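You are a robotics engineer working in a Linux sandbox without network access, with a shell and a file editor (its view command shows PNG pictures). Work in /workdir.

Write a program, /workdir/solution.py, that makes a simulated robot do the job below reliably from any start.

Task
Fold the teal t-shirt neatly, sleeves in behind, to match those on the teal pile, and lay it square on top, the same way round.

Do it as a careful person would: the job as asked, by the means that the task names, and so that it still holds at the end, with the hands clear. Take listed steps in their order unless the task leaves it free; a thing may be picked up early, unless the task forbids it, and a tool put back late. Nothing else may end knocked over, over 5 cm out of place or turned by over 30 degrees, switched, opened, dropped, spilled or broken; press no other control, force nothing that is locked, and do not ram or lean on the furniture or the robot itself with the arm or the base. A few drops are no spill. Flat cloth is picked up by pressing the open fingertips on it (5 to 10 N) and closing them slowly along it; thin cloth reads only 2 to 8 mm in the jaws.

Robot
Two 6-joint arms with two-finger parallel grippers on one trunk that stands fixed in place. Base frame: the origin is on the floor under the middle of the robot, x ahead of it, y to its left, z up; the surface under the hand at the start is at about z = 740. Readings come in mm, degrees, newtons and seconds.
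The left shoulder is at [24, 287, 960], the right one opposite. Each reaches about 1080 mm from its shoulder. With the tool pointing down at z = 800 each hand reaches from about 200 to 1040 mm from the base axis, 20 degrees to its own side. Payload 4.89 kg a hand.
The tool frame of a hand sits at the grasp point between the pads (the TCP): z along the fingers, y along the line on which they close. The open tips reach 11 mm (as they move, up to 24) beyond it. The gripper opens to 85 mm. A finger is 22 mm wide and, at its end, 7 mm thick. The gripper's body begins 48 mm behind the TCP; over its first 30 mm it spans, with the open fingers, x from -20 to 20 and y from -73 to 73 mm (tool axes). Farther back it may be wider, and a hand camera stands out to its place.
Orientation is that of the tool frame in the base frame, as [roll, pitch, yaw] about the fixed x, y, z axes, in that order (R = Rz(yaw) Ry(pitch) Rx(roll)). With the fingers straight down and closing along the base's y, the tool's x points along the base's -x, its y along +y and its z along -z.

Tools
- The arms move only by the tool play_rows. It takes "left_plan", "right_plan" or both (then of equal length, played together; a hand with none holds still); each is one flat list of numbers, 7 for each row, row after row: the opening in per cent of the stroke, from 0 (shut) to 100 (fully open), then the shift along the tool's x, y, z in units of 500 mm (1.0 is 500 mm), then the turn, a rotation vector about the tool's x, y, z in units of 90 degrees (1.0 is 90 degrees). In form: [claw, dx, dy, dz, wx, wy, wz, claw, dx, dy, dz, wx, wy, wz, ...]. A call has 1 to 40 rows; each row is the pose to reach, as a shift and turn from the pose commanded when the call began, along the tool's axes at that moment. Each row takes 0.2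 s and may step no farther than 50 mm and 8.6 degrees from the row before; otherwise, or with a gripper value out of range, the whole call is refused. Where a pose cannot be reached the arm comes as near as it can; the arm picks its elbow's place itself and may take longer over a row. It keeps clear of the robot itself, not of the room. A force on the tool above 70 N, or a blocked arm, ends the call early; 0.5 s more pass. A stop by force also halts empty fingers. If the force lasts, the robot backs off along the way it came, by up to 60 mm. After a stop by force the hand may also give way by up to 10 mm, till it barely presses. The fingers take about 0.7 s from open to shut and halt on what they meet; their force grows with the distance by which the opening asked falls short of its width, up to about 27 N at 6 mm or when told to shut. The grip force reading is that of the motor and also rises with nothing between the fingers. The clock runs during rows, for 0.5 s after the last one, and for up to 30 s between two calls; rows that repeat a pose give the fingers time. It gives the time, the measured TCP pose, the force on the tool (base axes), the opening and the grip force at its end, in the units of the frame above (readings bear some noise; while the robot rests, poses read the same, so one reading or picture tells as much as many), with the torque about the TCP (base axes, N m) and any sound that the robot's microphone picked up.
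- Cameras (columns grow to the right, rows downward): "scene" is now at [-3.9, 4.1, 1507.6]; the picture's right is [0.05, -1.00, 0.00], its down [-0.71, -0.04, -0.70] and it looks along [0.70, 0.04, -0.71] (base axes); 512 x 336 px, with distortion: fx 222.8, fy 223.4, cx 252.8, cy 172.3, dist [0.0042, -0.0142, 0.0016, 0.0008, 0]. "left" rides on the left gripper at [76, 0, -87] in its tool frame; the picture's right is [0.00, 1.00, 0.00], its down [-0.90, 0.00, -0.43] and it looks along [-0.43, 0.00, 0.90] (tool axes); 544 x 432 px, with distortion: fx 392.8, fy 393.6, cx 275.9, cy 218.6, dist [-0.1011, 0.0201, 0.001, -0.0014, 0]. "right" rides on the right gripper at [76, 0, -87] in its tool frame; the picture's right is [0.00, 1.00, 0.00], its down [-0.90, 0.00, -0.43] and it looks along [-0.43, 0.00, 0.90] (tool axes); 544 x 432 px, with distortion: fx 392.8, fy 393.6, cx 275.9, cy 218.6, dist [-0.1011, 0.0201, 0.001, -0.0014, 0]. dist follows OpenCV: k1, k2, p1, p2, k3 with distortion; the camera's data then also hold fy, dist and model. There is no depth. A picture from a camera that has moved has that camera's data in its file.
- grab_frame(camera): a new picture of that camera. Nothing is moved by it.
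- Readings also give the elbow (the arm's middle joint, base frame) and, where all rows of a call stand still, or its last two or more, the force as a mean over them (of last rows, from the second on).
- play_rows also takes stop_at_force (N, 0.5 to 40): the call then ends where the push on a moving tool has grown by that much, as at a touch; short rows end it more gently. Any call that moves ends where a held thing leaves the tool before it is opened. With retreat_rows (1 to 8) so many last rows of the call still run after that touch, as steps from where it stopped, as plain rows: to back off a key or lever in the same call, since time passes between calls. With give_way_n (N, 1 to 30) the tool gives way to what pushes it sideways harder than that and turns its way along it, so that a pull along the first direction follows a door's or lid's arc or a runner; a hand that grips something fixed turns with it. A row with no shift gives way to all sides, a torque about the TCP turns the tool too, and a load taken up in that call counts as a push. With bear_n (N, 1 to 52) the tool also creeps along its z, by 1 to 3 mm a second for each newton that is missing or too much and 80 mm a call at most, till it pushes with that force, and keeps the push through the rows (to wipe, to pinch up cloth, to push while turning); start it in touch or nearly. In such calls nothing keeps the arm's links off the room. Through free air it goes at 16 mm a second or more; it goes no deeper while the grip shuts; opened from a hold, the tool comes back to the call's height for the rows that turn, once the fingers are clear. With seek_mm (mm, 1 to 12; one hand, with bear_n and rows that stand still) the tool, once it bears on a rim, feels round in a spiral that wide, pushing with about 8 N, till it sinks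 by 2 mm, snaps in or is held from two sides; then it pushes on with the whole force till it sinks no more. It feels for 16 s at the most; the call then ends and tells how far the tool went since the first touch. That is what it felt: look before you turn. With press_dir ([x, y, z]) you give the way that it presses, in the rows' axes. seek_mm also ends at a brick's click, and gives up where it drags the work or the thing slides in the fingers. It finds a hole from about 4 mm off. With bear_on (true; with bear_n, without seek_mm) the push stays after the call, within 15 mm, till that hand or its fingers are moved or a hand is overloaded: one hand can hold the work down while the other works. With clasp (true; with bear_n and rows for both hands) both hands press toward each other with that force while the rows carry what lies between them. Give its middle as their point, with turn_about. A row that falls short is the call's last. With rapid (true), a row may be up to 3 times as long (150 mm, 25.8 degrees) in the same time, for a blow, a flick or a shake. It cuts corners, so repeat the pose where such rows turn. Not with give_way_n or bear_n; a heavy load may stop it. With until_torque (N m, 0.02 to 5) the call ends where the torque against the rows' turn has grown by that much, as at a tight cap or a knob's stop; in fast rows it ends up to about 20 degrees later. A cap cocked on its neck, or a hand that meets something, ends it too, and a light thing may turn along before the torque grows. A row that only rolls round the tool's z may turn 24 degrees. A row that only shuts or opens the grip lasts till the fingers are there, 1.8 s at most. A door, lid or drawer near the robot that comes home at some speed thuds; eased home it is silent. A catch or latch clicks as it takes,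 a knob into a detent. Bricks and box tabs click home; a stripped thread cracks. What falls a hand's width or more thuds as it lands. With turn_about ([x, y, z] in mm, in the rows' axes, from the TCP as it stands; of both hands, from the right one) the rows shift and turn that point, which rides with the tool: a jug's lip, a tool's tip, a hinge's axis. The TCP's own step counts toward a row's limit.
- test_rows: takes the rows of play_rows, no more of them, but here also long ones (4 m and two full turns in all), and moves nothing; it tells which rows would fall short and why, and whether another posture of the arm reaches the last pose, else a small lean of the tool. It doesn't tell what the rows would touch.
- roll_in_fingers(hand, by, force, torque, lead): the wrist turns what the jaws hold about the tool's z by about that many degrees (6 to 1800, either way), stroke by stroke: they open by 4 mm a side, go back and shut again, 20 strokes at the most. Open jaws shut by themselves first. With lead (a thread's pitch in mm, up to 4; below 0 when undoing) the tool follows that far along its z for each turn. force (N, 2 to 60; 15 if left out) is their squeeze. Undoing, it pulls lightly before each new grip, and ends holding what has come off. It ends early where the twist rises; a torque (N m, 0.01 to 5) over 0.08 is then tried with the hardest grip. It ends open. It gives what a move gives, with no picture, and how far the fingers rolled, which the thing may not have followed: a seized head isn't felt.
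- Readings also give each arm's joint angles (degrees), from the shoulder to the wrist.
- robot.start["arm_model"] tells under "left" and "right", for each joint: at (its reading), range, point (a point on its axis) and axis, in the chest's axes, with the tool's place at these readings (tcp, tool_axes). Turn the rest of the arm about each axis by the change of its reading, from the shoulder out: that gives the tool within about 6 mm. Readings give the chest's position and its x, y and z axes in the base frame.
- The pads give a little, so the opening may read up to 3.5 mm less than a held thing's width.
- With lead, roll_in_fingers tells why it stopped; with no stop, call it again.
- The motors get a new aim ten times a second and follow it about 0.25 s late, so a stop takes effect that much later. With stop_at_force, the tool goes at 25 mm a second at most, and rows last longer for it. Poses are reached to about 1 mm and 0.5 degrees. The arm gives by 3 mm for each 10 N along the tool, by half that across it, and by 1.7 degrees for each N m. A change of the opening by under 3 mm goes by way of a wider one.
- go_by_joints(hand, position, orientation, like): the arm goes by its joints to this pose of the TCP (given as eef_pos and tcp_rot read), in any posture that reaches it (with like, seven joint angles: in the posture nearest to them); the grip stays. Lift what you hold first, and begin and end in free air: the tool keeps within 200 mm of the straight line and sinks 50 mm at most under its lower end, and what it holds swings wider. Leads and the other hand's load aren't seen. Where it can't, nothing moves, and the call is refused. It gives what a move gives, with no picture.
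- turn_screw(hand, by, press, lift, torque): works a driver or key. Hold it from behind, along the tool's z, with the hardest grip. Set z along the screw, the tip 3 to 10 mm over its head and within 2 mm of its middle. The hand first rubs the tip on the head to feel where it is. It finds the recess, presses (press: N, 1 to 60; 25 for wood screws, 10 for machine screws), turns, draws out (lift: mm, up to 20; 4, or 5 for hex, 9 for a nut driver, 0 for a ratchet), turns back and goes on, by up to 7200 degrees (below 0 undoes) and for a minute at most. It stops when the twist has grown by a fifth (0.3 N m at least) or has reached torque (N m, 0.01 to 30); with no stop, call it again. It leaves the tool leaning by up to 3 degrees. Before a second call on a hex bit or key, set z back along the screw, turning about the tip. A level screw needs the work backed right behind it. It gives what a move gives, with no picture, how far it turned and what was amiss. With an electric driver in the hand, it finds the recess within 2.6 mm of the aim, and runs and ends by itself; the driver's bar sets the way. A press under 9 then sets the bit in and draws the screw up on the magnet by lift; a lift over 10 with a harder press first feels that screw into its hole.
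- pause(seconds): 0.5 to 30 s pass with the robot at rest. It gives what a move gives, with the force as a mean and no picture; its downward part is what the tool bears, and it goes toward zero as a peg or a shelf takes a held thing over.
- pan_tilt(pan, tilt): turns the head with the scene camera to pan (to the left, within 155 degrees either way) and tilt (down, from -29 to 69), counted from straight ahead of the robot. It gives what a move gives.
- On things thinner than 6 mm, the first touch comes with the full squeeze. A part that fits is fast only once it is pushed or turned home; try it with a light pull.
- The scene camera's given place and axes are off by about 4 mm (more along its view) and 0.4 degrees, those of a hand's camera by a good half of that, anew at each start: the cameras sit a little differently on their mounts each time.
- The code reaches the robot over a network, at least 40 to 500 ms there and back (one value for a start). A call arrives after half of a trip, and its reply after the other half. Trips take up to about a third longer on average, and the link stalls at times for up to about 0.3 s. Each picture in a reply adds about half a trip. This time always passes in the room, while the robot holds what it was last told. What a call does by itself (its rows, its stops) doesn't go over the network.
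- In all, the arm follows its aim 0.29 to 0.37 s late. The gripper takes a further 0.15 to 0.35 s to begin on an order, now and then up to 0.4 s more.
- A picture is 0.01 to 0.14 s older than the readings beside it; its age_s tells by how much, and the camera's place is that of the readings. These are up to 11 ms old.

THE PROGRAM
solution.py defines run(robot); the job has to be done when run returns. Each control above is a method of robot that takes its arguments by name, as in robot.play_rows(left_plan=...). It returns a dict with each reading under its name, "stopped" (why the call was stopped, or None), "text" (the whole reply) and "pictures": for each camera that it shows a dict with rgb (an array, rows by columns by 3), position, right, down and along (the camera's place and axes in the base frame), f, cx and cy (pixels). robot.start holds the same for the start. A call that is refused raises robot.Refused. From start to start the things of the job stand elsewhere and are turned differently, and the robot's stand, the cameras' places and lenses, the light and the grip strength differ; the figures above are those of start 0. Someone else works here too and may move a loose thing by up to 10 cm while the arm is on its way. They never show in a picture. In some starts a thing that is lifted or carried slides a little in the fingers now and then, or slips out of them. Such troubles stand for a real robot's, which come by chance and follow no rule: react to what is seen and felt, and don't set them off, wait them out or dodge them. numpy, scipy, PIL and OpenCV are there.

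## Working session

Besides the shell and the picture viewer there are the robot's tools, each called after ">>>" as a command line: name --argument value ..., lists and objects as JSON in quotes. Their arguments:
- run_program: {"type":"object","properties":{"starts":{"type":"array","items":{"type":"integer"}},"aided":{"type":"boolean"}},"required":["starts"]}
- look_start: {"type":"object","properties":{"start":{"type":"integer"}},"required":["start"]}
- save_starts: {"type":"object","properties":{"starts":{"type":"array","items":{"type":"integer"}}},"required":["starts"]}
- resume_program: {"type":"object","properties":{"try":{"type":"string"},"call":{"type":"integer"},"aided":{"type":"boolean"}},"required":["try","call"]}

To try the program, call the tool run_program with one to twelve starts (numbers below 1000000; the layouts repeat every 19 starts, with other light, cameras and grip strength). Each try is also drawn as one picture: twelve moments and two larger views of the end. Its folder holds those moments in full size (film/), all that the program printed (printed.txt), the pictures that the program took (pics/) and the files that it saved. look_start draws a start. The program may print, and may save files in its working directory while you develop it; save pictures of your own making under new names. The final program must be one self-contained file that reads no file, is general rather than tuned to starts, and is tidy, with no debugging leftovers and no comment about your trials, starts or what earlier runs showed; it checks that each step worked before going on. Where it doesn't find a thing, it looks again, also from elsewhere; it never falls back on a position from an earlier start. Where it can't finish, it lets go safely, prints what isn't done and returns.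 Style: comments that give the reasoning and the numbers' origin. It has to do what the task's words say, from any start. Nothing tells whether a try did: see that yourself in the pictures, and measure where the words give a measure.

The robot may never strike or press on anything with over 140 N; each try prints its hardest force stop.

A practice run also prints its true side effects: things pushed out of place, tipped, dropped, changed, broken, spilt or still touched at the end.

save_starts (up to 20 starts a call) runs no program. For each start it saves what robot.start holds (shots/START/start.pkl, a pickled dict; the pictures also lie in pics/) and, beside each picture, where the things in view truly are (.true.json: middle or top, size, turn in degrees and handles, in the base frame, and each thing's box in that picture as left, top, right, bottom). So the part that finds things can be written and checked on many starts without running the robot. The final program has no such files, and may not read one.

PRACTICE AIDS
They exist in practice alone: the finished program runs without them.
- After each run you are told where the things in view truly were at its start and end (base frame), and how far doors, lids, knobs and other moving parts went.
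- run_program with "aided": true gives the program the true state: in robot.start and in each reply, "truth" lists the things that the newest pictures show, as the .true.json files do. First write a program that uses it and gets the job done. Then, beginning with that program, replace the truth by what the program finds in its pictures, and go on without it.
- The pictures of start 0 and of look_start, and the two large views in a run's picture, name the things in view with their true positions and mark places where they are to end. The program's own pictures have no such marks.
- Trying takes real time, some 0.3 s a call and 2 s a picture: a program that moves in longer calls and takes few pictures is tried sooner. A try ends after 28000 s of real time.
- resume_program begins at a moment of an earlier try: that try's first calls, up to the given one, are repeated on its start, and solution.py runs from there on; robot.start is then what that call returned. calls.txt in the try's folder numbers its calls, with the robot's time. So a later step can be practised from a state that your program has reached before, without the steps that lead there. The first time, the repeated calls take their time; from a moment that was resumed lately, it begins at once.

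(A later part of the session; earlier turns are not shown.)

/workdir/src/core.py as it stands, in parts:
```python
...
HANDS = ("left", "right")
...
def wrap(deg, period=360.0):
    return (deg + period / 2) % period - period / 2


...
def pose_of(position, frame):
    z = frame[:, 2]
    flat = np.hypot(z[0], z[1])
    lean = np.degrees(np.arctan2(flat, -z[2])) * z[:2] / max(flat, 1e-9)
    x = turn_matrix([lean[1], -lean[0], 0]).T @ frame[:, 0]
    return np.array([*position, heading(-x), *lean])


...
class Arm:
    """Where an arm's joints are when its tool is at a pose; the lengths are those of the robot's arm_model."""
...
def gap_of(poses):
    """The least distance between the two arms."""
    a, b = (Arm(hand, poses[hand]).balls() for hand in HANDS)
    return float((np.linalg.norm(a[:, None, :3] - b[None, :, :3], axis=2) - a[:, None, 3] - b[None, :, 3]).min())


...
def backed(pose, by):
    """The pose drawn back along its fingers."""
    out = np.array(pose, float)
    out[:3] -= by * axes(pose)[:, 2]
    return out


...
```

```bash
cd /workdir; cat src/see.py; cat src/log.py src/dev.py src/force.py
```

```text
# ---------------------------------------------------------------- top views
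# Pictures are projected onto a level plane and read as a map of the table, 2.5 mm to the cell.
CELL = 2.5
MAP_X, MAP_Y = (450.0, 1350.0), (-850.0, 1000.0)
GRID = np.stack(np.meshgrid(np.arange(MAP_X[1], MAP_X[0], -CELL), np.arange(MAP_Y[1], MAP_Y[0], -CELL),
                            indexing="ij"), -1)


def to_xy(col_row):
    col_row = np.asarray(col_row, float)
    return np.stack([MAP_X[1] - CELL * col_row[..., 1], MAP_Y[1] - CELL * col_row[..., 0]], -1)


def to_cell(xy):
    xy = np.asarray(xy, float)
    return np.stack([(MAP_Y[1] - xy[..., 1]) / CELL, (MAP_X[1] - xy[..., 0]) / CELL], -1)


def within(point, radius):
    return np.linalg.norm(GRID - point, axis=-1) < radius


def sample(image, points):
    cells = to_cell(points)
    return ndimage.map_coordinates(np.asarray(image, "f4"), [cells[..., 1], cells[..., 0]], order=1)


def project(pic, points):
    """Columns and rows of points in a picture; -999 for those far out of view."""
    rel = np.asarray(points, float) - pic["position"]
    depth = rel @ np.asarray(pic["along"])
    safe = np.maximum(depth, 1.0)
    x, y = rel @ np.asarray(pic["right"]) / safe, rel @ np.asarray(pic["down"]) / safe
    k1, k2, p1, p2, k3 = pic.get("dist", np.zeros(5))
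    r2 = x * x + y * y
    gain = 1 + r2 * (k1 + r2 * (k2 + r2 * k3))
    u = pic["cx"] + pic["f"] * (x * gain + 2 * p1 * x * y + p2 * (r2 + 2 * x * x))
    v = pic["cy"] + pic.get("fy", pic["f"]) * (y * gain + p1 * (r2 + 2 * y * y) + 2 * p2 * x * y)
    behind = (depth <= 1) | (r2 > 2.5)
    return np.where(behind, -999, u).astype("f4"), np.where(behind, -999, v).astype("f4")


def hues(rgb):
    """Green against red and blue against green, each free of brightness."""
    rgb = cv2.GaussianBlur(np.asarray(rgb, "f4"), (0, 0), 0.7)
    r, g, b = rgb[..., 0], rgb[..., 1], rgb[..., 2]
    return (g - r) / (g + r + 12), (b - g) / (b + g + 12)


def unhidden(camera, pic, poses, opening):
    """The part of a picture that shows neither an arm nor the camera's own fingers."""
    free = np.zeros(pic["rgb"].shape[:2], "u1")
    free[2:-2, 2:-2] = 1
    for hand in HANDS:
        if hand == camera:
            shift = (85 - opening) * 1.7  # pixels that each finger comes in as the jaws close
            finger = np.array([(0, 355), (85 + shift, 262), (148 + shift, 255), (152 + shift, 325),
                               (112 + shift, 432), (0, 432)])
            cv2.fillPoly(free, [finger.astype("i4"), (finger * [-1, 1] + [550, 0]).astype("i4")], 0)
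            continue
        for ball in Arm(hand, poses[hand]).balls():
            ray = ball[:3] - pic["position"]
            if ray @ pic["along"] < 0.3 * np.linalg.norm(ray):
                continue
            across = unit(cross(ray, pic["right"]))
            rim = along(np.arange(0, 360, 30.0)).T @ np.array([across, unit(cross(ray, across))])
            u, v = project(pic, ball[:3] + rim * (ball[3] * 1.15 + 8))
            if (u > -999).sum() > 2:
                cv2.fillConvexPoly(free, cv2.convexHull(np.c_[u, v][u > -999].astype("i4")), 0)
    return free


def from_above(pics, height):
    """One top view of the plane at this height, and its teal cells; each cell comes from the nearest, steepest view."""
    points = np.dstack([GRID, np.full(GRID.shape[:2], height)]).astype("f4")
    view, best = np.zeros((*GRID.shape[:2], 3), "u1"), np.zeros(GRID.shape[:2])
    cloth = np.zeros(GRID.shape[:2], bool)
    for pic in pics:
        u, v = project(pic, points)
        rel = pic["position"] - points
        worth = pic["f"] * rel[..., 2] / np.sum(rel ** 2, -1) * cv2.remap(pic["free"], u, v, cv2.INTER_NEAREST)
        better = worth > best
        view[better] = cv2.remap(pic["rgb"], u, v, cv2.INTER_LINEAR)[better]
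        cloth[better] = cv2.remap(pic["teal"] * np.uint8(255), u, v, cv2.INTER_LINEAR)[better] > 127
        best[better] = worth[better]
    return view, cloth


def blobs(mask, least_area):
    """The mask's connected parts with their holes filled, largest first."""
    mask = cv2.morphologyEx(mask.astype("u1"), cv2.MORPH_OPEN, np.ones((3, 3), "u1"))
    mask = ndimage.binary_fill_holes(cv2.morphologyEx(mask, cv2.MORPH_CLOSE, np.ones((3, 3), "u1")))
    labels, count = ndimage.label(mask)
    found = [labels == k for k in range(1, count + 1) if (labels == k).sum() * CELL ** 2 > least_area]
    return sorted(found, key=lambda m: -m.sum())


def outline(mask):
    """The points of the mask's rim, in order, with the cloth on their left."""
    contours = cv2.findContours(mask.astype("u1"), cv2.RETR_EXTERNAL, cv2.CHAIN_APPROX_NONE)[0]
    return to_xy(max(contours, key=cv2.contourArea)[:, 0])


def polygon(rim):
    """The rim with wiggles under 13 mm left out."""
    return cv2.approxPolyDP(rim.astype("f4")[:, None], 13.0, True)[:, 0].astype(float)


def edge_from(mask, start, direction):
    """How far the cloth goes on from `start` in a direction."""
    steps = np.arange(0.0, 700.0)
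    return float(steps[np.argmax(sample(mask, start + steps[:, None] * direction) < 0.5)])


def fit_line(u, v):
    """v as a straight function of u, unswayed by a few stray points; and the typical miss."""
    keep = np.ones(len(u), bool)
    for _ in range(4):
        line = np.polyfit(u[keep], v[keep], 1)
        miss = np.abs(np.polyval(line, u) - v)
        keep = miss <= max(3.0, np.percentile(miss, 70))
    return line, float(np.percentile(miss, 85))


# ---------------------------------------------------------------- the print and the pile
# The chest print is a pale double ring, 68 to 84 mm in radius. It tells front from back and marks the chest's middle.
PRINT_SEEN = 0.15  # a whole ring scores 0.3 or more, plain cloth about 0


def ink_of(view, cloth):
    """How much each cell inside the cloth's outline is paler than teal (0 to 1)."""
    body = ndimage.binary_fill_holes(cv2.morphologyEx(cloth.astype("u1"), cv2.MORPH_CLOSE, np.ones((5, 5), "u1")))
    body = cv2.erode(body.astype("u1"), np.ones((5, 5), "u1"))
    return (np.clip((0.14 - hues(view)[0]) / 0.12, 0, 1) * body).astype("f4")


def print_scores(view, cloth, cell=CELL):
    """For each cell, the ink on a ring round it less the ink just outside that ring."""
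    radius = cell * np.hypot(*np.mgrid[-45:46, -45:46])
    ring, beyond = (radius >= 68) & (radius <= 84), (radius >= 92) & (radius <= 106)
    kernel = (ring / ring.sum() - beyond / beyond.sum()).astype("f4")
    return cv2.filter2D(ink_of(view, cloth), -1, kernel, borderType=cv2.BORDER_CONSTANT)


def find_print(view, cloth, where=True):
    """The print's middle, or None."""
    scores = print_scores(view, cloth) * where
    row, col = np.unravel_index(np.argmax(scores), scores.shape)
    if scores[row, col] < PRINT_SEEN:
        return None
    weight = np.maximum(scores - 0.75 * scores[row, col], 0) * within(GRID[row, col], 20)
    return (GRID * weight[..., None]).sum((0, 1)) / weight.sum()


def whole_print(view, cloth, where=True):
    """The print's middle if nearly all its ring is in place, else None: a sleeve on it or a pleat breaks the ring."""
    middle = find_print(view, cloth, where)
    if middle is None:
        return None
    spokes = middle + along(np.arange(0, 360, 5.0)).T[:, None] * np.arange(62, 92, 1.5)[:, None]
    LOG.say("  ring", round((sample(ink_of(view, cloth), spokes).max(1) > 0.3).mean(), 2))
    return middle if (sample(ink_of(view, cloth), spokes).max(1) > 0.3).mean() > 0.88 else None


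def fit_pile(view, cloth, where):
    """The frame of the pile's top shirt, or None: its print gives the place, its three straight edges the pose."""
    solid = cv2.GaussianBlur(ndimage.binary_fill_holes(cloth).astype("f4"), (0, 0), 1.5)
    down, over = np.linspace(-160, 90, 14), np.linspace(-110, 110, 10)

    def misfit(guess, middle):
        """About -0.8 with teal just inside the edges and none just outside; their rounding hides the last few mm."""
        frame, total = Frame(guess[:2], guess[2]), 0.0
        for gap in (-5, 5):
            side, end = PILE_SIDE - 7 + gap, PILE_END - 4 + gap
            rim = np.vstack([frame.at(down, side), frame.at(down, -side), frame.at(-end, over)])
            total += np.sign(gap) * sample(solid, rim).mean()
        return total + 2e-4 * np.sum((frame.at(-PRINT_BACK, 0) - middle) ** 2)

    for _ in range(2):  # the loose shirt may show its print too
        middle = find_print(view, cloth, where)
        if middle is None:
            break
        first = min((np.r_[middle + PRINT_BACK * along(yaw), yaw] for yaw in range(-44, 45, 2)),
                    key=lambda guess: misfit(guess, middle))
        simplex = first + np.vstack([np.zeros(3), np.diag([4, 4, 1.5])])
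        best = optimize.minimize(misfit, first, args=(middle,), method="Nelder-Mead",
                                 options={"initial_simplex": simplex, "xatol": 0.2})
        if best.fun < -0.25:
            return Frame(best.x[:2], best.x[2])
        where = where & ~within(middle, 150)
    return None


# ---------------------------------------------------------------- the loose shirt's shape
def near_any(point, others):
    return any(np.linalg.norm(point - other) < 100 for other in others)


def straight_edge(way, sense):
    """The straight edge with which a stretch of outline begins, and the turn at its end (positive: a corner)."""
    far, last = np.linalg.norm(way - way[0], axis=1), 1
    for end in range(20, len(way) // 2, 3):
        chord = unit(way[end] - way[0])
        if np.abs((way[:end] - way[0]) @ [-chord[1], chord[0]]).max() > 14 + 0.03 * far[end]:
            break
        last = end if far[end] > far[last] else last
    beyond = way[(last + 40) % len(way)] - way[last]
    return {"length": far[last], "end": way[last], "bend": sense * wrap(heading(beyond) - heading(way[last] - way[0]))}


def corners(mask):
    """The outline's sharp outward corners. Those between the longest straight edges, the hem's, come first."""
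    rim, found = outline(mask), []
    for point in polygon(rim):
        ring = np.roll(rim, -np.argmin(np.linalg.norm(rim - point, axis=1)), axis=0)
        ways = {-1: np.roll(ring[::-1], 1, axis=0), 1: ring}
        legs = [heading(way[np.argmax(np.linalg.norm(way - point, axis=1) > 80)] - point) for way in ways.values()]
        angle = (legs[0] - legs[1]) % 360
        if 28 < angle < 118:
            edges = [straight_edge(way, sense) for sense, way in ways.items()]
            found.append({"at": point, "angle": angle, "edges": edges, "run": min(e["length"] for e in edges)})
    return sorted(found, key=lambda c: -c["run"])


def hem_pair(mask, held):
    """Both hem corners, or None: a straight edge about as long as the hem (465), between two outward turns.

    A corner that was just held lies drawn out to a point, and the hem beside it may be gathered.
    """
    for corner in corners(mask):
        for edge in corner["edges"]:
            square = corner["angle"] > 70 and edge["bend"] > 55
            if near_any(corner["at"], held):
                fits = corner["angle"] < 70 and edge["bend"] > 30 and edge["length"] > 400
            elif near_any(edge["end"], held):
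                fits = square and edge["length"] > 365
            else:
                fits = square and edge["length"] > 400 and corner["run"] > 200
            if fits and edge["length"] < 500:
                return corner["at"], edge["end"]
    return None


def seams(mask, held):
    """The two ends of each long straight edge, longest first: hung from its hem or a side seam, the shirt falls flat.

    Each edge is followed on through the cloth, since a side seam's line crosses the sleeve to end at the shoulder,
    about 580 from the hem. The fold between the last grips and the table's edge are no seams.
    """
    poly = polygon(outline(mask))
    for a, b in sorted(zip(poly, np.roll(poly, -1, axis=0)), key=lambda e: -np.linalg.norm(e[1] - e[0])):
        x, way = np.array([a[0], b[0]]), unit(b - a)
        if x.max() < EDGE + 10 or len(held) == 2 and np.abs(x - held[0][0]).max() < 70:
            continue
        inside = (a + b) / 2 + 24 * np.array([-way[1], way[0]])
        ends = [inside + s * way * edge_from(mask, inside, s * way) for s in (-1, 1)]
        if np.linalg.norm(b - a) > 250 and 370 < np.linalg.norm(ends[1] - ends[0]) < 680:
            yield ends


def tip_near(mask, point):
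    """A place inside the cloth's tip next to this point, deep enough for both fingers; and the way that it points."""
    cells = GRID[mask]
    near = cells[np.linalg.norm(cells - point, axis=1) < 90]
    out = unit(point - near.mean(0))
    reach = near @ out
    return near[reach > reach.max() - 8].mean(0) - 17 * out, out


def flat_shape(view, mask):
    """If the shirt lies open, print up and collar to the right: a frame at the print along its sides. Else None."""
    middle, cells = whole_print(view, mask), GRID[mask]
    if middle is None:
        return None
    # Most of the cloth lies on the hem's side of the print.
    frame = Frame(middle, max(np.arange(0, 360, 3), key=lambda a: ((middle - cells[::7]) @ along(a)).clip(100).mean()))
    for _ in range(3):
        hem = np.median([edge_from(mask, frame.at(0, v), -frame.basis[0]) for v in (-90, 0, 90)])
        if hem < HEM_DROP - 85:
            return None
        u = np.linspace(45 - hem, -110, 16)
        sides = [fit_line(u, np.array([s * edge_from(mask, frame.at(q, 0), s * frame.basis[1]) for q in u]))[0]
                 for s in (1, -1)]
        frame = Frame(middle, frame.yaw + np.degrees(np.arctan((sides[0][0] + sides[1][0]) / 2)))
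    length = hem + np.percentile(frame.of(cells)[:, 0], 99.8)
    left, right = (np.polyval(side, -250) for side in sides)
    LOG.say("shape", frame.origin, *np.round([frame.yaw, length, hem, left, right]))
    # The outer parts may be turned under or hang over the table's edge: they end up behind anyway.
    whole = 570 < length < 730 and 330 < left - right < 500 and min(left, -right) > 110
    return frame if whole and abs(wrap(frame.yaw + 90)) < 25 else None


def halved_shape(view, mask):
    """If the shirt lies neatly halved, collar away: a frame at the print, and the distances to fold and collar."""
    middle = whole_print(view, mask)
    if middle is None:
        return None
    frame, v = Frame(middle, 0), np.linspace(-160, 160, 17)
    for _ in range(2):
        (slope, fold), rough = fit_line(v, np.array([edge_from(mask, frame.at(0, q), -frame.basis[0]) for q in v]))
        frame = Frame(middle, frame.yaw + np.degrees(np.arctan(slope)))
    top = np.median([edge_from(mask, frame.at(0, q), frame.basis[0]) for q in np.linspace(-75, 75, 7)])
    width = sum(edge_from(mask, frame.at(-70, 0), s * frame.basis[1]) for s in (1, -1))
    LOG.say("half", frame.origin, *np.round([frame.yaw, fold, top, rough, width]))
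    neat = abs(frame.yaw) < 15 and abs(fold - HEM_FOLD) < 24 and 205 < top < 275 and rough < 15 and width > 340
    return (frame, fold, top) if neat else None
import os, time, pickle, json
class Log:
    def __init__(self):
        self.f = None; self.t0 = time.time(); self.n = 0; self.calls = 0; self.truth = None; self.piles = {}; self.t = 0
    def say(self, *a):
        if self.f is None: self.f = open("log.txt", "w")
        np.set_printoptions(precision=1, suppress=True, linewidth=200)
        print(f"[{self.calls} t={self.t:.0f} r={time.time()-self.t0:.0f}]", *a, file=self.f, flush=True)
    def reply(self, r):
        self.calls += 1; self.t = r.get("time", self.t)
        for t in r.get("truth") or []:
            if t["name"] == "teal t-shirt": self.truth = t
            else:
                key = t["centre"][2] > 760; val = (t["centre"], t["yaw"])
                if self.piles.get(key) != val: self.piles[key] = val; self.say("   true pile", val)
        with open("replies.txt", "a") as f:
            f.write(f"--- {self.calls}\n" + "\n".join(l for l in r["text"].split("\n") if not any(k in l for k in ("elbow", "chest", "head pan", "allow", "wrist_torque"))) + "\n")
        if r.get("stopped"): self.say("stopped:", r["stopped"][:110])
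    def true(self):
        t = self.truth
        if t: self.say("   true", t["own_corners"], "neck", t["neck"], "open", t["lies_open"], "top", t["top_z"], "box", t["corners"])
    def image(self, tag, rgb, marks=(), lines=()):
        im = np.ascontiguousarray(rgb[:, :, ::-1]).copy()
        for l in lines: cv2.polylines(im, [to_cell(l).round().astype("i4")], True, (255, 255, 255), 1)
        for m in marks: cv2.circle(im, tuple(int(v) for v in to_cell(np.array(m[:2]))), 4, (0, 0, 255), 1)
        if self.truth and im.shape[:2] == GRID.shape[:2]:
            for m, c in zip(self.truth["own_corners"] + [self.truth["neck"]], "HhSsN"):
                cv2.putText(im, c, tuple(int(v) for v in to_cell(np.array(m[:2])) + [-4, 4]), 0, .4, (0, 255, 255), 1)
        self.n += 1
        cv2.imwrite(f"v{self.n:02d}_{tag}.png", im)
    def keep(self, tag, obj):
        pickle.dump((obj, self.truth), open(f"d{self.calls:03d}_{tag}.pkl", "wb"))
LOG = Log()
def START(): return int(os.getcwd().split("start")[-1].split("_")[0])




_run = run
def run(robot):
    try: _run(robot)
    except Exception:
        import traceback
        LOG.say(traceback.format_exc()); print("EXC", traceback.format_exc().splitlines()[-1][:80])
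    LOG.say("end")

# practice only: forced troubles
PATIENCE = 400.0
K = START() % 12
class Done(BaseException): pass
ST = {"hang": 0, "fired": False, "flat": 0}
def drop(job, hands):
    ST["fired"] = True; LOG.say("FORCED drop", hands)
    job.arms.plan(hands).grip(60).wait(2).grip(0).wait(1).play()
    job.check()
_hang, _lift, _half, _side, _top, _hem, _left = Job.hang_up, Job.lift, Job.find_halved, Job.lay_side, Job.look_at_top, Job.fold_hem, Job.time_left
def hang_up(self, *a, **k):
    hold = _hang(self, *a, **k); ST["hang"] += 1
    plan = {1: (2, ["right"]), 2: (2, ["left"]), 3: (3, ["right"]), 4: (3, ["left"]), 5: (4, ["left"]), 6: (4, ["right"]), 10: (1, ["left", "right"]), 0: (1, ["left"])}.get(K)
    if plan and plan[0] == ST["hang"]: drop(self, plan[1])
    return hold
def fold_hem(self, mask, frame):
    ST["flat"] += 1
    if ST["fired"] and self.arms.now["time"] > 262:
        LOG.image("flat", self.view); LOG.say("FLAT AGAIN"); raise Done
    if K == 8 and not ST["fired"]:
        def lift(s, *a, **k):
            Job.lift = _lift; _lift(s, *a, **k); drop(s, ["right"])
        Job.lift = lift
    _hem(self, mask, frame)
    if K == 7 and not ST["fired"]:
        ST["fired"] = True; raise Setback("FORCED reject of the half")
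def lay_side(self, hold, *stations):
    if K == 11 and not ST["fired"]:
        line = self.pile.yaw + 180; u, v, h = stations[1]
        self.arms.plan().to(*hold.way(hold.mid, [*self.pile.at(u, v + 60), PILE_TOP + h], 3, (hold.line, line)), step=30, ease=2).play()
        drop(self, ["left"])
    _side(self, hold, *stations)
    if K == 9 and not ST["fired"] and len(stations) == 2:
        _top(self); ST["fired"] = True; raise Setback("FORCED reject of the top")
Job.hang_up, Job.fold_hem, Job.lay_side = hang_up, fold_hem, lay_side
Job.time_left = lambda self: _left(self) + (170 if self.covered and self.arms.now["time"] < 290 else 0)
_run2 = run
def run(robot):
    try: _run2(robot)
    except Done: LOG.say("end")
```

```bash
cd /workdir; tail -25 runs/015_start61/log.txt | cut -c1-420; echo; tail -18 runs/015_start66/log.txt | cut -c1-420; ls runs/015_start61 runs/015_start61/film
```

```text
[22 t=55 r=1156]   taut 639
[22 t=55 r=1156] FORCED drop ['right']
[23 t=58 r=1225] SETBACK the right hand holds no cloth
[26 t=71 r=1513]   let go [(array([759.4, 395.6, 787.8]), 4.1, 36.0), (array([ 482.8, -479.5, 1150.6]), 85.2, 0.1)]
[29 t=81 r=1576] pile (array([ 894.8, -483.9]), 2.2)
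[33 t=84 r=1584] pinch {'left': array([779. , 426. , 760.2,  91.4,   0. ,  -0. ]), 'right': array([842.4, -86.4, 760.2, -21.5,   0. ,  -0. ])}
[35 t=94 r=1709]   shut [(array([779.2, 427.3, 746.6]), 7.5, 14.2), (array([844.1, -83.6, 747.7]), 6.4, 8.6)]
[36 t=96 r=1748]   again [('right', 4.4, 35.4)]
[38 t=103 r=1888] stopped: stopped in row 2 (left hand): the force on the tool changed by as much as was asked; the commanded pose now li
[38 t=103 r=1888]   taut 556
[39 t=103 r=1892]   hang 436.0 584.0 0.53
[39 t=103 r=1892]   kind seam away
[40 t=108 r=2018]   let go [(array([993.9, 477.1, 775.8]), 6.7, 13.3), (array([988.9, -77.2, 772. ]), 4.4, 35.6)]
[44 t=114 r=2077]   ring 1.0
[44 t=114 r=2077] shape [897.3 300.2] 76.0 636.0 410.0 230.0 -187.0
[44 t=114 r=2077] pinch {'left': array([588.8, -37.8, 760.2,  36.7,   0. ,   0. ]), 'right': array([974.9, -74.1, 762.8, 149. ,  30.8, -18.6])}
[45 t=120 r=2084] SHORT left [588.8 -37.8 776.2  36.7   0.    0. ] [606.3  39.8 936.9  30.2  -0.1  -0.2] ['left hand out of reach, approached as far as the arm can: row 17 (row 17: the arm would meet the other arm; short by 16.0 mm and 1.0 degrees)']
[45 t=120 r=2084] SETBACK the left hand fell short
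[45 t=120 r=2084]   let go [(array([606.3,  39.7, 916.9]), 50.5, 0.0), (array([883.6, -43.8, 897.4]), 50.4, 0.1)]
[46 t=122 r=2086] SHORT left [ 670.  340. 1260.    0.    0.   -0.] [606.4  39.8 956.8  30.2  -0.1  -0.2] ['right hand out of reach, approached as far as the arm can: row 2 (row 2: the arm would meet the other arm; short by 20.0 mm and 0.0 degrees)']
[47 t=124 r=2089] SHORT left [ 606.5   40.  1016.8   30.2   -0.1   -0.2] [603.3  41.2 961.   30.    0.4   0.1] ['left hand out of reach, approached as far as the arm can: row 5 (row 5: the arm would meet the other arm; short by 21.0 mm and 0.0 degrees)', 'right hand out of reach, approached as far as the arm can: row 5 (row 5: the arm would meet the other arm; short by 22.0 mm and 0.0 degrees)']
[47 t=124 r=2089]   let go [(array([603.4,  41.2, 941. ]), 84.1, 0.1), (array([878.8, -42.7, 909.9]), 85.3, 0.1)]
[48 t=126 r=2091] stopped: stopped in row 2 (left hand): the arm was blocked (arm near the other arm); the commanded pose is now the meas
[49 t=129 r=2094] SHORT left [ 606.1   39.3 1025.6   30.2   -0.2   -0.1] [603.3  40.6 968.4  29.7  -0.1   0.8] ['left hand out of reach, approached as far as the arm can: row 5 (row 5: the arm would meet the other arm; short by 21.0 mm and 0.0 degrees)', 'right hand out of reach, approached as far as the arm can: row 5 (row 5: the arm would meet the other arm; short by 22.0 mm and 0.0 degrees)']
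[49 t=129 r=2094] end

[88 t=253 r=3869]   let go [(array([987. , 498.1, 778.5]), 4.0, 37.5), (array([ 991.4, -105.9,  774. ]), 3.6, 37.6)]
[92 t=258 r=3907] pinch {'left': array([664.3, 459.1, 760.2, -42.9,   0. ,  -0. ]), 'right': array([ 997.4, -120. ,  762.8,  -30.2,   31.1,  -18.1])}
[94 t=270 r=4017]   shut [(array([664.7, 459.6, 746.3]), 3.2, 37.4), (array([1003.7, -126.5,  753.2]), 5.7, 23.0)]
[96 t=278 r=4154] stopped: stopped in row 3 (left hand): the force on the tool changed by as much as was asked; the commanded pose now li
[96 t=278 r=4154]   taut 775
[97 t=278 r=4159]   hang 344.0 512.0 0.0
[97 t=278 r=4159]   kind corner away
[98 t=284 r=4255]   let go [(array([993.3, 585.1, 776.6]), 3.2, 37.7), (array([ 984.5, -186.7,  779.2]), 4.1, 38.3)]
[102 t=289 r=4287] pinch {'left': array([ 996.7,  580.2,  762.7, -118.5,    9.6,   17.6]), 'right': array([707.3, 302.5, 762.9,   6.6,  23.8,   2.8])}
[103 t=294 r=4291] SHORT left [ 994.   575.3  777.7 -118.5    9.6   17.6] [ 974.9  547.3  872.  -116.6    8.9   17.3] ['left hand out of reach, approached as far as the arm can: row 16 (row 16: the arm would meet the other arm; short by 10.0 mm and 2.0 degrees)']
[103 t=294 r=4291] SETBACK the left hand fell short
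[103 t=294 r=4291]   let go [(array([978. , 553.2, 853.1]), 50.5, 0.1), (array([672.7, 295.4, 843.1]), 50.2, 0.1)]
[104 t=296 r=4293] SHORT left [ 670.  340. 1260.   -0.    0.    0.] [ 971.   541.6  893.7 -116.6    9.    17.3] ['right hand out of reach, approached as far as the arm can: row 2 (row 2: the arm would meet the other arm; short by 18.0 mm and 0.0 degrees)']
[105 t=298 r=4295] SHORT left [ 961.8  523.8  950.3 -116.6    9.    17.3] [ 964.1  532.7  923.4 -116.6    9.    17.4] ['right hand out of reach, approached as far as the arm can: row 5 (row 5: the arm would meet the other arm; short by 14.0 mm and 0.0 degrees)']
[105 t=298 r=4295]   let go [(array([967.2, 538.7, 904.6]), 84.6, 0.0), (array([664.3, 293.8, 863.4]), 85.0, 0.0)]
[106 t=300 r=4296] SHORT left [ 670.  340. 1260.    0.    0.   -0.] [ 960.5  525.6  942.7 -116.6    9.1   17.4] ['right hand out of reach, approached as far as the arm can: row 2 (row 2: the arm would meet the other arm; short by 7.0 mm and 0.0 degrees)']
[107 t=303 r=4299] SHORT left [ 951.1  507.8  999.2 -116.6    9.1   17.4] [ 956.5  516.1  971.9 -116.6    9.2   17.4] ['right hand out of reach, approached as far as the arm can: row 5 (row 5: the arm would meet the other arm; short by 27.0 mm and 0.0 degrees)']
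[107 t=303 r=4299] end
runs/015_start61:
calls.txt
d003_over.pkl
d007_look.pkl
d012_hang.pkl
d017_look.pkl
d029_over.pkl
d033_look.pkl
d039_hang.pkl
d044_look.pkl
film
film.png
log.txt
pics
printed.txt
replies.txt
solution.py
v01_ends.png
v02_hang.png
v03_corner.png
v04_seam.png
v05_hang.png
v06_hem.png

runs/015_start61/film:
00_0s.png
01_6s.png
02_24s.png
03_35s.png
04_41s.png
05_55s.png
06_71s.png
07_84s.png
08_94s.png
09_114s.png
10_122s.png
11_129s.png
```

```bash
cd /workdir; grep -n "meet the other" runs/015_start61/replies.txt | head -5 | cut -c1-300; tail -150 runs/015_start61/replies.txt | cut -c1-330
```

```text
442:left hand out of reach, approached as far as the arm can: row 17 (row 17: the arm would meet the other arm; short by 16.0 mm and 1.0 degrees)
463:right hand out of reach, approached as far as the arm can: row 2 (row 2: the arm would meet the other arm; short by 20.0 mm and 0.0 degrees)
472:left hand out of reach, approached as far as the arm can: row 5 (row 5: the arm would meet the other arm; short by 21.0 mm and 0.0 degrees)
479:right hand out of reach, approached as far as the arm can: row 5 (row 5: the arm would meet the other arm; short by 22.0 mm and 0.0 degrees)
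506:left hand out of reach, approached as far as the arm can: row 5 (row 5: the arm would meet the other arm; short by 21.0 mm and 0.0 degrees)
right_gripper_width: 4.4
right_grasp_force: 35.4
right_joint angles: [14.0, 62.8, 0.0, 48.9, 111.7, 89.6, 35.4]
--- 37
time: 100.0
left_eef_pos: [807.4, 440.5, 1374.3]
left_tcp_rot: [-150.4, 4.3, -94.6]
left_contact_force: [0.4, 0.1, -1.1]
left_gripper_width: 6.7
left_grasp_force: 13.1
left_joint angles: [-13.7, 25.6, 0.0, 35.1, 90.2, 84.6, 72.0]
right_eef_pos: [805.4, -48.5, 1372.9]
right_tcp_rot: [140.8, 24.4, 143.0]
right_contact_force: [-0.3, 0.5, -1.4]
right_gripper_width: 4.4
right_grasp_force: 35.8
right_joint angles: [14.9, 29.9, 0.0, 38.3, 112.8, 82.1, 46.4]
--- 38
time: 102.8
left_eef_pos: [807.5, 476.7, 1374.1]
left_tcp_rot: [-150.3, 4.2, -94.7]
left_contact_force: [0.0, -2.3, -0.9]
left_gripper_width: 6.7
left_grasp_force: 13.6
left_joint angles: [-17.0, 25.9, 0.0, 34.6, 89.7, 82.9, 69.1]
right_eef_pos: [803.6, -85.4, 1373.5]
right_tcp_rot: [140.7, 24.4, 143.0]
right_contact_force: [0.9, 2.6, -0.9]
right_gripper_width: 4.4
right_grasp_force: 36.2
right_joint angles: [11.7, 26.5, 0.0, 43.5, 114.3, 79.7, 44.1]
stopped in row 2 (left hand): the force on the tool changed by as much as was asked; the commanded pose now lies on the row's line, as far along as the tool got
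--- 39
taken
--- 40
time: 108.3
left_eef_pos: [990.7, 477.0, 795.5]
left_tcp_rot: [-171.0, 1.3, -95.5]
left_contact_force: [-0.7, -1.8, 0.3]
left_gripper_width: 6.7
left_grasp_force: 13.3
left_joint angles: [-12.2, 70.9, 0.0, 31.0, 110.8, 88.5, 72.4]
right_eef_pos: [981.3, -80.1, 790.3]
right_tcp_rot: [161.6, 15.4, 149.3]
right_contact_force: [-0.1, 1.5, -0.4]
right_gripper_width: 4.4
right_grasp_force: 35.6
right_joint angles: [11.5, 73.1, 0.0, 33.5, 130.1, 86.3, 40.5]
--- 41
time: 114.1
left_eef_pos: [665.3, 389.0, 1260.6]
left_tcp_rot: [179.8, 0.0, 179.8]
left_contact_force: [-0.6, 0.6, 0.2]
left_gripper_width: 85.2
left_grasp_force: 0.0
left_joint angles: [-9.8, 16.9, 0.0, 52.8, 69.8, 90.1, -10.0]
right_eef_pos: [653.2, -18.1, 1256.9]
right_tcp_rot: [176.5, 5.1, 179.6]
right_contact_force: [-0.4, -0.4, -0.4]
right_gripper_width: 85.1
right_grasp_force: 0.1
right_joint angles: [22.9, 31.5, 0.0, 33.7, 71.3, 88.8, 23.3]
--- 42
taken
--- 43
taken
--- 44
taken
--- 45
time: 120.4
left_eef_pos: [606.3, 39.8, 936.9]
left_tcp_rot: [-179.9, -0.2, -149.8]
left_contact_force: [-1.0, -0.4, 0.5]
left_gripper_width: 50.5
left_grasp_force: 0.0
left_joint angles: [23.1, 27.1, 0.0, 86.8, 113.9, 89.8, 53.3]
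left hand out of reach, approached as far as the arm can: row 17 (row 17: the arm would meet the other arm; short by 16.0 mm and 1.0 degrees)
right_eef_pos: [874.6, -38.7, 914.5]
right_tcp_rot: [-166.3, -28.2, -56.9]
right_contact_force: [-0.1, -0.2, -0.6]
right_gripper_width: 50.4
right_grasp_force: 0.1
right_joint angles: [22.9, 56.1, 0.0, 50.2, 126.4, 114.1, -108.1]
--- 46
time: 122.0
left_eef_pos: [606.4, 39.8, 956.8]
left_tcp_rot: [-179.9, -0.2, -149.8]
left_contact_force: [-0.6, -0.6, 0.6]
left_gripper_width: 42.0
left_grasp_force: 0.1
left_joint angles: [23.1, 26.1, 0.0, 85.3, 111.4, 89.8, 53.3]
right_eef_pos: [873.6, -38.5, 917.5]
right_tcp_rot: [-166.3, -28.2, -56.9]
right_contact_force: [-1.2, -0.8, 0.8]
right_gripper_width: 42.2
right_grasp_force: 0.1
right_joint angles: [22.9, 55.8, 0.0, 50.3, 126.2, 114.2, -108.0]
right hand out of reach, approached as far as the arm can: row 2 (row 2: the arm would meet the other arm; short by 20.0 mm and 0.0 degrees)
--- 47
time: 124.5
left_eef_pos: [603.3, 41.2, 961.0]
left_tcp_rot: [-179.9, 0.4, -150.0]
left_contact_force: [-6.4, 7.3, -8.4]
left_gripper_width: 84.1
left_grasp_force: 0.1
left_joint angles: [23.3, 25.4, 0.0, 85.8, 111.5, 90.2, 53.3]
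left hand out of reach, approached as far as the arm can: row 5 (row 5: the arm would meet the other arm; short by 21.0 mm and 0.0 degrees)
right_eef_pos: [869.8, -37.6, 927.0]
right_tcp_rot: [-166.1, -28.2, -57.1]
right_contact_force: [1.0, 0.6, 0.5]
right_gripper_width: 85.3
right_grasp_force: 0.1
right_joint angles: [23.1, 54.8, 0.0, 50.7, 125.7, 114.3, -107.7]
right hand out of reach, approached as far as the arm can: row 5 (row 5: the arm would meet the other arm; short by 22.0 mm and 0.0 degrees)
the right forearm leant on something, up to 13 N
--- 48
time: 126.1
left_eef_pos: [605.9, 39.2, 965.6]
left_tcp_rot: [-180.0, -0.2, -149.8]
left_contact_force: [-0.3, 0.6, 0.5]
left_gripper_width: 42.9
left_grasp_force: 0.1
left_joint angles: [23.2, 25.7, 0.0, 84.4, 110.0, 89.8, 53.4]
right_eef_pos: [869.0, -36.2, 924.9]
right_tcp_rot: [-166.3, -28.0, -56.9]
right_contact_force: [-0.6, -1.0, 0.8]
right_gripper_width: 42.5
right_grasp_force: 0.0
right_joint angles: [23.1, 54.9, 0.0, 50.8, 125.7, 114.1, -107.7]
the right forearm leant on something, up to 13 N
stops so far: 1
stopped in row 2 (left hand): the arm was blocked (arm near the other arm); the commanded pose is now the measured one
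--- 49
time: 128.6
left_eef_pos: [603.3, 40.6, 968.4]
left_tcp_rot: [179.3, 0.3, -150.3]
left_contact_force: [-7.1, 6.2, -16.0]
left_gripper_width: 83.4
left_grasp_force: 0.0
left_joint angles: [23.5, 25.4, 0.0, 84.5, 109.5, 90.7, 53.2]
left hand out of reach, approached as far as the arm can: row 5 (row 5: the arm would meet the other arm; short by 21.0 mm and 0.0 degrees)
right_eef_pos: [866.1, -35.8, 935.1]
right_tcp_rot: [-166.0, -28.1, -57.1]
right_contact_force: [-0.6, 1.0, 0.2]
right_gripper_width: 85.3
right_grasp_force: 0.1
right_joint angles: [23.3, 54.0, 0.0, 51.0, 125.2, 114.2, -107.5]
right hand out of reach, approached as far as the arm can: row 5 (row 5: the arm would meet the other arm; short by 22.0 mm and 0.0 degrees)
the right forearm leant on something, up to 18 N
stops so far: 1
```

View /workdir/runs/015_start61/film/11_129s.png

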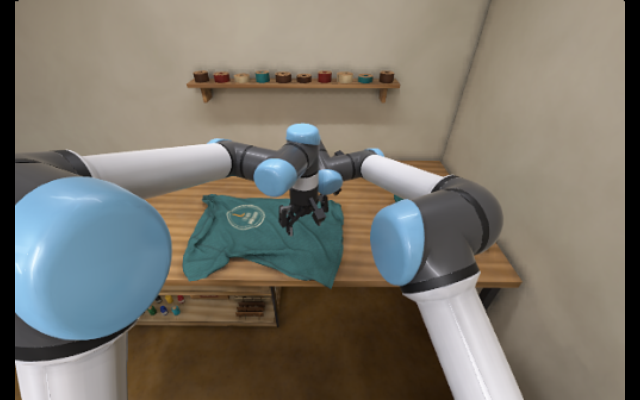

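View /workdir/runs/015_start66/film.png

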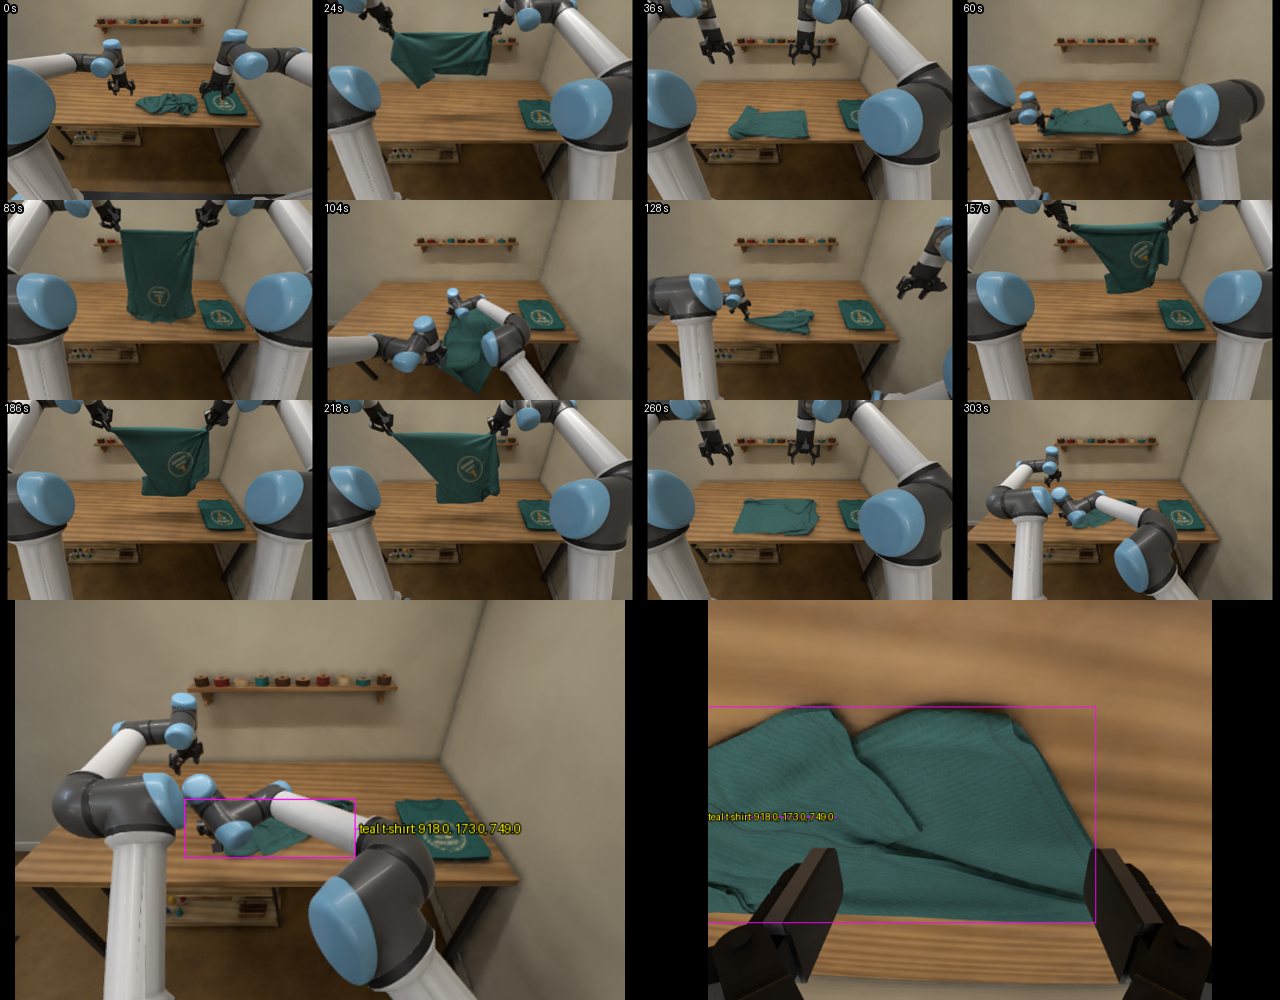

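```bash
cd /workdir; grep -A16 -E "^--- (103|107)$" runs/015_start66/replies.txt | cut -c1-200; cat w/dry.py; cat runs/015_start61/printed.txt runs/015_start66/printed.txt
```

```text
--- 103
time: 294.1
left_eef_pos: [974.9, 547.3, 872.0]
left_tcp_rot: [179.8, -19.5, 63.4]
left_contact_force: [-0.4, -0.5, 0.3]
left_gripper_width: 50.5
left_grasp_force: 0.1
left_joint angles: [-12.4, 64.9, 0.0, 34.2, 111.8, 104.9, -130.7]
left hand out of reach, approached as far as the arm can: row 16 (row 16: the arm would meet the other arm; short by 10.0 mm and 2.0 degrees)
right_eef_pos: [664.6, 294.5, 861.4]
right_tcp_rot: [-179.8, 23.9, -173.4]
right_contact_force: [-0.7, 0.2, -0.6]
right_gripper_width: 50.2
right_grasp_force: 0.1
right_joint angles: [45.3, 64.1, 0.0, 40.0, 123.0, 104.8, 36.3]
--- 104
time: 295.8
--
--- 107
time: 302.8
left_eef_pos: [956.5, 516.1, 971.9]
left_tcp_rot: [179.6, -19.7, 63.5]
left_contact_force: [0.6, -0.5, -0.6]
left_gripper_width: 85.1
left_grasp_force: 0.0
left_joint angles: [-10.6, 57.6, 0.0, 33.8, 103.9, 105.3, -128.8]
right_eef_pos: [648.4, 293.2, 898.8]
right_tcp_rot: [-179.9, 23.9, -173.4]
right_contact_force: [-0.8, 0.3, -0.1]
right_gripper_width: 85.1
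right_grasp_force: 0.0
right_joint angles: [46.0, 60.2, 0.0, 42.1, 121.1, 105.0, 36.9]
right hand out of reach, approached as far as the arm can: row 5 (row 5: the arm would meet the other arm; short by 27.0 mm and 0.0 degrees)
"""Dry run with stored and synthetic top views."""
import sys,os,pickle,time,glob,numpy as np,cv2
sys.path.insert(0,'/workdir/w'); from fake import Fake
k=int(sys.argv[1]); os.makedirs(f'/tmp/dry_start{k}',exist_ok=True); os.chdir(f'/tmp/dry_start{k}'); os.system('rm -f *')
exec(open('/workdir/solution.py').read())
L=lambda s,n: pickle.load(open(f'/workdir/runs/007_start{s}/d{n}.pkl','rb'))[0]
def real(s,n,dx=0):
    v,c=from_above(L(s,n),748); sh=int(-dx/CELL); return np.roll(v,sh,0),np.roll(c,sh,0)
def synth(poly,o,yaw):
    f=Frame(o,yaw); v=np.zeros((*GRID.shape[:2],3),'u1'); v[:]=(170,120,70)
    P=np.array(poly,float); P=np.vstack([P,P[::-1]*[1,-1]])
    cv2.fillPoly(v,[to_cell(f.at(P[:,0],P[:,1])).astype('i4')],(45,100,90)); cv2.circle(v,tuple(int(q) for q in to_cell(f.origin)),30,(210,200,170),3)
    return v,hues(v)[0]>0.05
half=[(235,77),(185,225),(-112,225)]
views=[real(15,'005_look'),real(15,'016_look'),real(15,'026_look'),real(15,'035_shoulder'),real(15,'045_look',12+8*(k%3)),*[synth(half,(710,220),4*(k%3-1))]*2]
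hangs=[(350,500,False),(430,300,False),(645,450,True),(570,600,k%4>1)]
pics=dict(zip(('left','right','scene'),L(15,'005_look')))
home=[(891,-483),(815,-584),(861,-474)][k%3]; pyaw=[3,-1,-4][k%3]
def survey(self,cameras=None,height=0,tag=''):
    self.view,cloth=views.pop(0)
    u,v=np.moveaxis(self.pile.of(GRID),-1,0); cloth=cloth&(GRID[...,0]>570)&~((abs(u)<235)&(v<158))&(GRID[...,1]>-310)
    return blobs(cloth,25000)[0]
def fp(self):
    self.arms.plan().grip(85).to(over(home if self.pile is None else self.pile.origin)).play()
    if self.pile is None: self.pile=Frame(home,pyaw)
def lo(self,xy,height):
    self.arms.plan().grip(85).to(over(xy)).play()
    self.view,c=synth([(235,77),(205,134),(-112,134)],self.pile.at(-66,-10),self.pile.yaw); return c
Job.look_over=lo
Job.survey=survey; Job.hanging=lambda s: hangs.pop(0); Job.find_pile=fp
op=Arms.play
def gap_between(a,b): return float((np.linalg.norm(a[:,None,:3]-b[None,:,:3],axis=2)-a[:,None,3]-b[None,:,3]).min())
def play(self,rows,**o):
    n=len(next(iter(rows.values()))); worst=[1e9,0,0,1e9,1e9,0]
    for i in range(n if 'stop_at_force' not in o else 1):
        P={h:rows[h][i][0] if h in rows else self.pose(h) for h in HANDS}; A={h:Arm(h,p) for h,p in P.items()}
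        B={h:a.balls() for h,a in A.items()}
        worst=[min(worst[0],gap_between(*B.values())),max(worst[1],*(a.span for a in A.values())),max(worst[2],*(abs(a.roll) for a in A.values())),min(worst[3],*((b[:,2]-b[:,3]).min() for b in B.values())),
               min(worst[4],(B['right'][B['right'][:,0]>300][:,1]-B['right'][B['right'][:,0]>300][:,3]).min()-home[1]),max(worst[5],*(np.hypot(*p[4:]) for p in P.values()))]
        if os.environ.get('V') and LOG.calls>=int(os.environ['V']): LOG.say('      ',*[f'{tip_of(p).round()} {p[3:].round()}' for p in P.values()],round(gap_between(*B.values())))
    LOG.say('   !!' if worst[0]<40 or worst[1]>803 or worst[2]>150 or worst[4]<-195 else '     ',n,'gap/span/roll/low/wall/lean',np.array(worst).round())
    if 'stop_at_force' in o:
        d=np.linalg.norm(self.tip('left')-self.tip('right')); tgt=[530,610,445,580][4-len(hangs)]
        rows={h:[(self.pose(h)+np.r_[unit(r[-1][0][:3]-self.pose(h)[:3])*min(45,(tgt-d)/2),0,0,0],0)] for h,r in rows.items()}; o={}
    return op(self,rows,**o)
Arms.play=play
r=Fake(lambda c,s:pics[c]); r.s['left_grasp_force']=r.s['right_grasp_force']=25
t=time.time(); run(r); print('cpu',round(time.time()-t,1))
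Starting over: the right hand holds no cloth.
Not done: the left hand fell short.
The hands could not be drawn back: the left hand fell short.
Starting over: the right hand holds no cloth.
Not done: the left hand fell short.
The hands could not be drawn back: the left hand fell short.
```

```bash
cd /workdir; cat w/fake.py; cat > w/gapdbg.py <<'E'
import sys,re,numpy as np,glob
sys.path.insert(0,'/workdir/w')
src=open('/workdir/src/core.py').read()
class L:
    def __getattr__(s,k): return lambda *a,**k:None
LOG=L(); exec(src)
def P(hand,pos,rot):
    pose=pose_of(pos,Rot.from_euler('xyz',rot,degrees=True).as_matrix()); a=Arm(hand,pose); ab=a.pan+a.roll; pose[3]=ab+wrap(pose[3]-ab); return pose
def parse(run):
    out={}
    for blk in open(run+'/replies.txt').read().split('--- ')[1:]:
        n=int(blk.split('\n')[0]); d={}
        for l in blk.split('\n')[1:]:
            m=re.match(r'([a-z_ ]+): (\[.*\]|[-\d.]+)$',l)
            if m: d[m[1]]=eval(m[2])
        d['text']=blk; out[n]=d
    return out
if __name__=='__main__':
  for run,n0,goal in (('015_start61',41,{'left':[588.8,-37.8,760.2,36.7,0,0],'right':[974.9,-74.1,762.8,149.,30.8,-18.6]}),('015_start66',99,{'left':[996.7,580.2,762.7,-118.5,9.6,17.6],'right':[707.3,302.5,762.9,6.6,23.8,2.8]})):
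    R=parse('/workdir/runs/'+run)
    for n in range(n0,n0+9):
        d=R.get(n,{})
        if 'left_eef_pos' in d and 'right_eef_pos' in d:
            p={h:P(h,d[h+'_eef_pos'],d[h+'_tcp_rot']) for h in HANDS}
            print(run,n,round(gap_of(p)),[ (round(Arm(h,p[h]).pan,1),round(Arm(h,p[h]).roll)) for h in HANDS],d['left_joint angles'],d['right_joint angles'])
            if n==n0: p0=p
    g={h:np.array(v,float) for h,v in goal.items()}
    top={h:backed(g[h],110) for h in HANDS}
    print([round(gap_of({h:p0[h]+t*(top[h]-p0[h]) for h in HANDS})) for t in np.linspace(0,1,15)],[round(gap_of({h:backed(g[h],b) for h in HANDS})) for b in (110,80,50,20,0)])
E
python3 w/gapdbg.py; grep -l "meet the other\|near the other\|leant" runs/*/replies.txt
```

```text
"""A kinematic stand-in for the robot, to catch crashes and refused rows before spending simulator time."""
import sys, os, pickle, numpy as np
from scipy.spatial.transform import Rotation as Rot
class Fake:
    class Refused(Exception): pass
    def __init__(self, pics):
        self.start = pickle.load(open('/workdir/shots/0/start.pkl','rb')); self.s = dict(self.start); self.pics = pics; self.s['text']=''
    def rep(self, **k): return {**self.s, 'pictures': {}, **k}
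    def pan_tilt(self, pan, tilt): return self.rep()
    def pause(self, seconds): self.s['time']+=seconds; return self.rep()
    def grab_frame(self, camera): self.s['time']+=.2; return self.rep(pictures={camera: self.pics(camera, self.s)})
    def play_rows(self, **k):
        for h in ('left','right'):
            if h+'_plan' not in k: continue
            P=np.array(k[h+'_plan']).reshape(-1,7); assert 1<=len(P)<=40
            assert P[:,0].min()>=0 and P[:,0].max()<=100
            m=3 if k.get('rapid') else 1
            Q=np.vstack([np.zeros(7),P]); R=Rot.from_rotvec(Q[:,4:]*np.pi/2)
            assert np.linalg.norm(np.diff(Q[:,1:4],axis=0),axis=1).max()*500<=50*m, 'step'
            assert np.degrees((R[:-1].inv()*R[1:]).magnitude()).max()<=8.6*m, 'turn'
            R0=Rot.from_euler('xyz',self.s[h+'_tcp_rot'],degrees=True)
            i=len(P)//2 if 'stop_at_force' in k else -1
            self.s[h+'_eef_pos']=list(np.array(self.s[h+'_eef_pos'])+R0.apply(Q[i,1:4]*500))
            self.s[h+'_tcp_rot']=list((R0*R[i]).as_euler('xyz',degrees=True)); self.s[h+'_gripper_width']=max(4,P[-1,0]*.85)
        self.s['time']+=.2*len(P)+.8
        return self.rep()
015_start61 41 314 [(np.float64(9.8), -10), (np.float64(22.9), -23)] [-9.8, 16.9, 0.0, 52.8, 69.8, 90.1, -10.0] [22.9, 31.5, 0.0, 33.7, 71.3, 88.8, 23.3]
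015_start61 45 -3 [(np.float64(-23.1), 53), (np.float64(22.8), 108)] [23.1, 27.1, 0.0, 86.8, 113.9, 89.8, 53.3] [22.9, 56.1, 0.0, 50.2, 126.4, 114.1, -108.1]
015_start61 46 -5 [(np.float64(-23.1), 53), (np.float64(22.9), 108)] [23.1, 26.1, 0.0, 85.3, 111.4, 89.8, 53.3] [22.9, 55.8, 0.0, 50.3, 126.2, 114.2, -108.0]
015_start61 47 -4 [(np.float64(-23.3), 53), (np.float64(23.0), 108)] [23.3, 25.4, 0.0, 85.8, 111.5, 90.2, 53.3] [23.1, 54.8, 0.0, 50.7, 125.7, 114.3, -107.7]
015_start61 48 -9 [(np.float64(-23.2), 53), (np.float64(23.1), 108)] [23.2, 25.7, 0.0, 84.4, 110.0, 89.8, 53.4] [23.1, 54.9, 0.0, 50.8, 125.7, 114.1, -107.7]
015_start61 49 -10 [(np.float64(-23.5), 53), (np.float64(23.2), 108)] [23.5, 25.4, 0.0, 84.5, 109.5, 90.7, 53.2] [23.3, 54.0, 0.0, 51.0, 125.2, 114.2, -107.5]
[314, 284, 255, 227, 192, 159, 129, 101, 79, 54, 29, 5, -4, 6, 28] [28, 41, 55, 69, 78]
015_start66 99 312 [(np.float64(9.8), -10), (np.float64(23.3), -24)] [-9.8, 17.4, 0.0, 52.1, 69.7, 90.0, -9.6] [23.3, 31.3, 0.0, 33.7, 70.9, 89.1, 23.7]
015_start66 103 29 [(np.float64(12.4), -131), (np.float64(45.3), -36)] [-12.4, 64.9, 0.0, 34.2, 111.8, 104.9, -130.7] [45.3, 64.1, 0.0, 40.0, 123.0, 104.8, 36.3]
015_start66 104 33 [(np.float64(12.1), -130), (np.float64(45.3), -36)] [-12.1, 63.0, 0.0, 34.8, 110.5, 104.9, -130.3] [45.4, 63.4, 0.0, 40.6, 123.0, 104.8, 36.3]
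015_start66 105 33 [(np.float64(11.6), -130), (np.float64(45.6), -37)] [-11.6, 60.4, 0.0, 35.5, 108.5, 105.0, -129.9] [45.7, 61.8, 0.0, 41.4, 122.2, 104.9, 36.6]
015_start66 106 29 [(np.float64(11.2), -129), (np.float64(46.0), -37)] [-11.2, 59.0, 0.0, 35.4, 107.0, 105.2, -129.4] [46.0, 60.4, 0.0, 42.1, 121.4, 105.0, 36.9]
015_start66 107 32 [(np.float64(10.6), -129), (np.float64(46.0), -37)] [-10.6, 57.6, 0.0, 33.8, 103.9, 105.3, -128.8] [46.0, 60.2, 0.0, 42.1, 121.1, 105.0, 36.9]
[312, 296, 277, 259, 243, 228, 216, 205, 196, 170, 141, 112, 83, 53, 23] [23, 32, 40, 48, 52]
runs/007_start14/replies.txt
runs/007_start15/replies.txt
runs/007_start16/replies.txt
runs/015_start61/replies.txt
runs/015_start66/replies.txt
```

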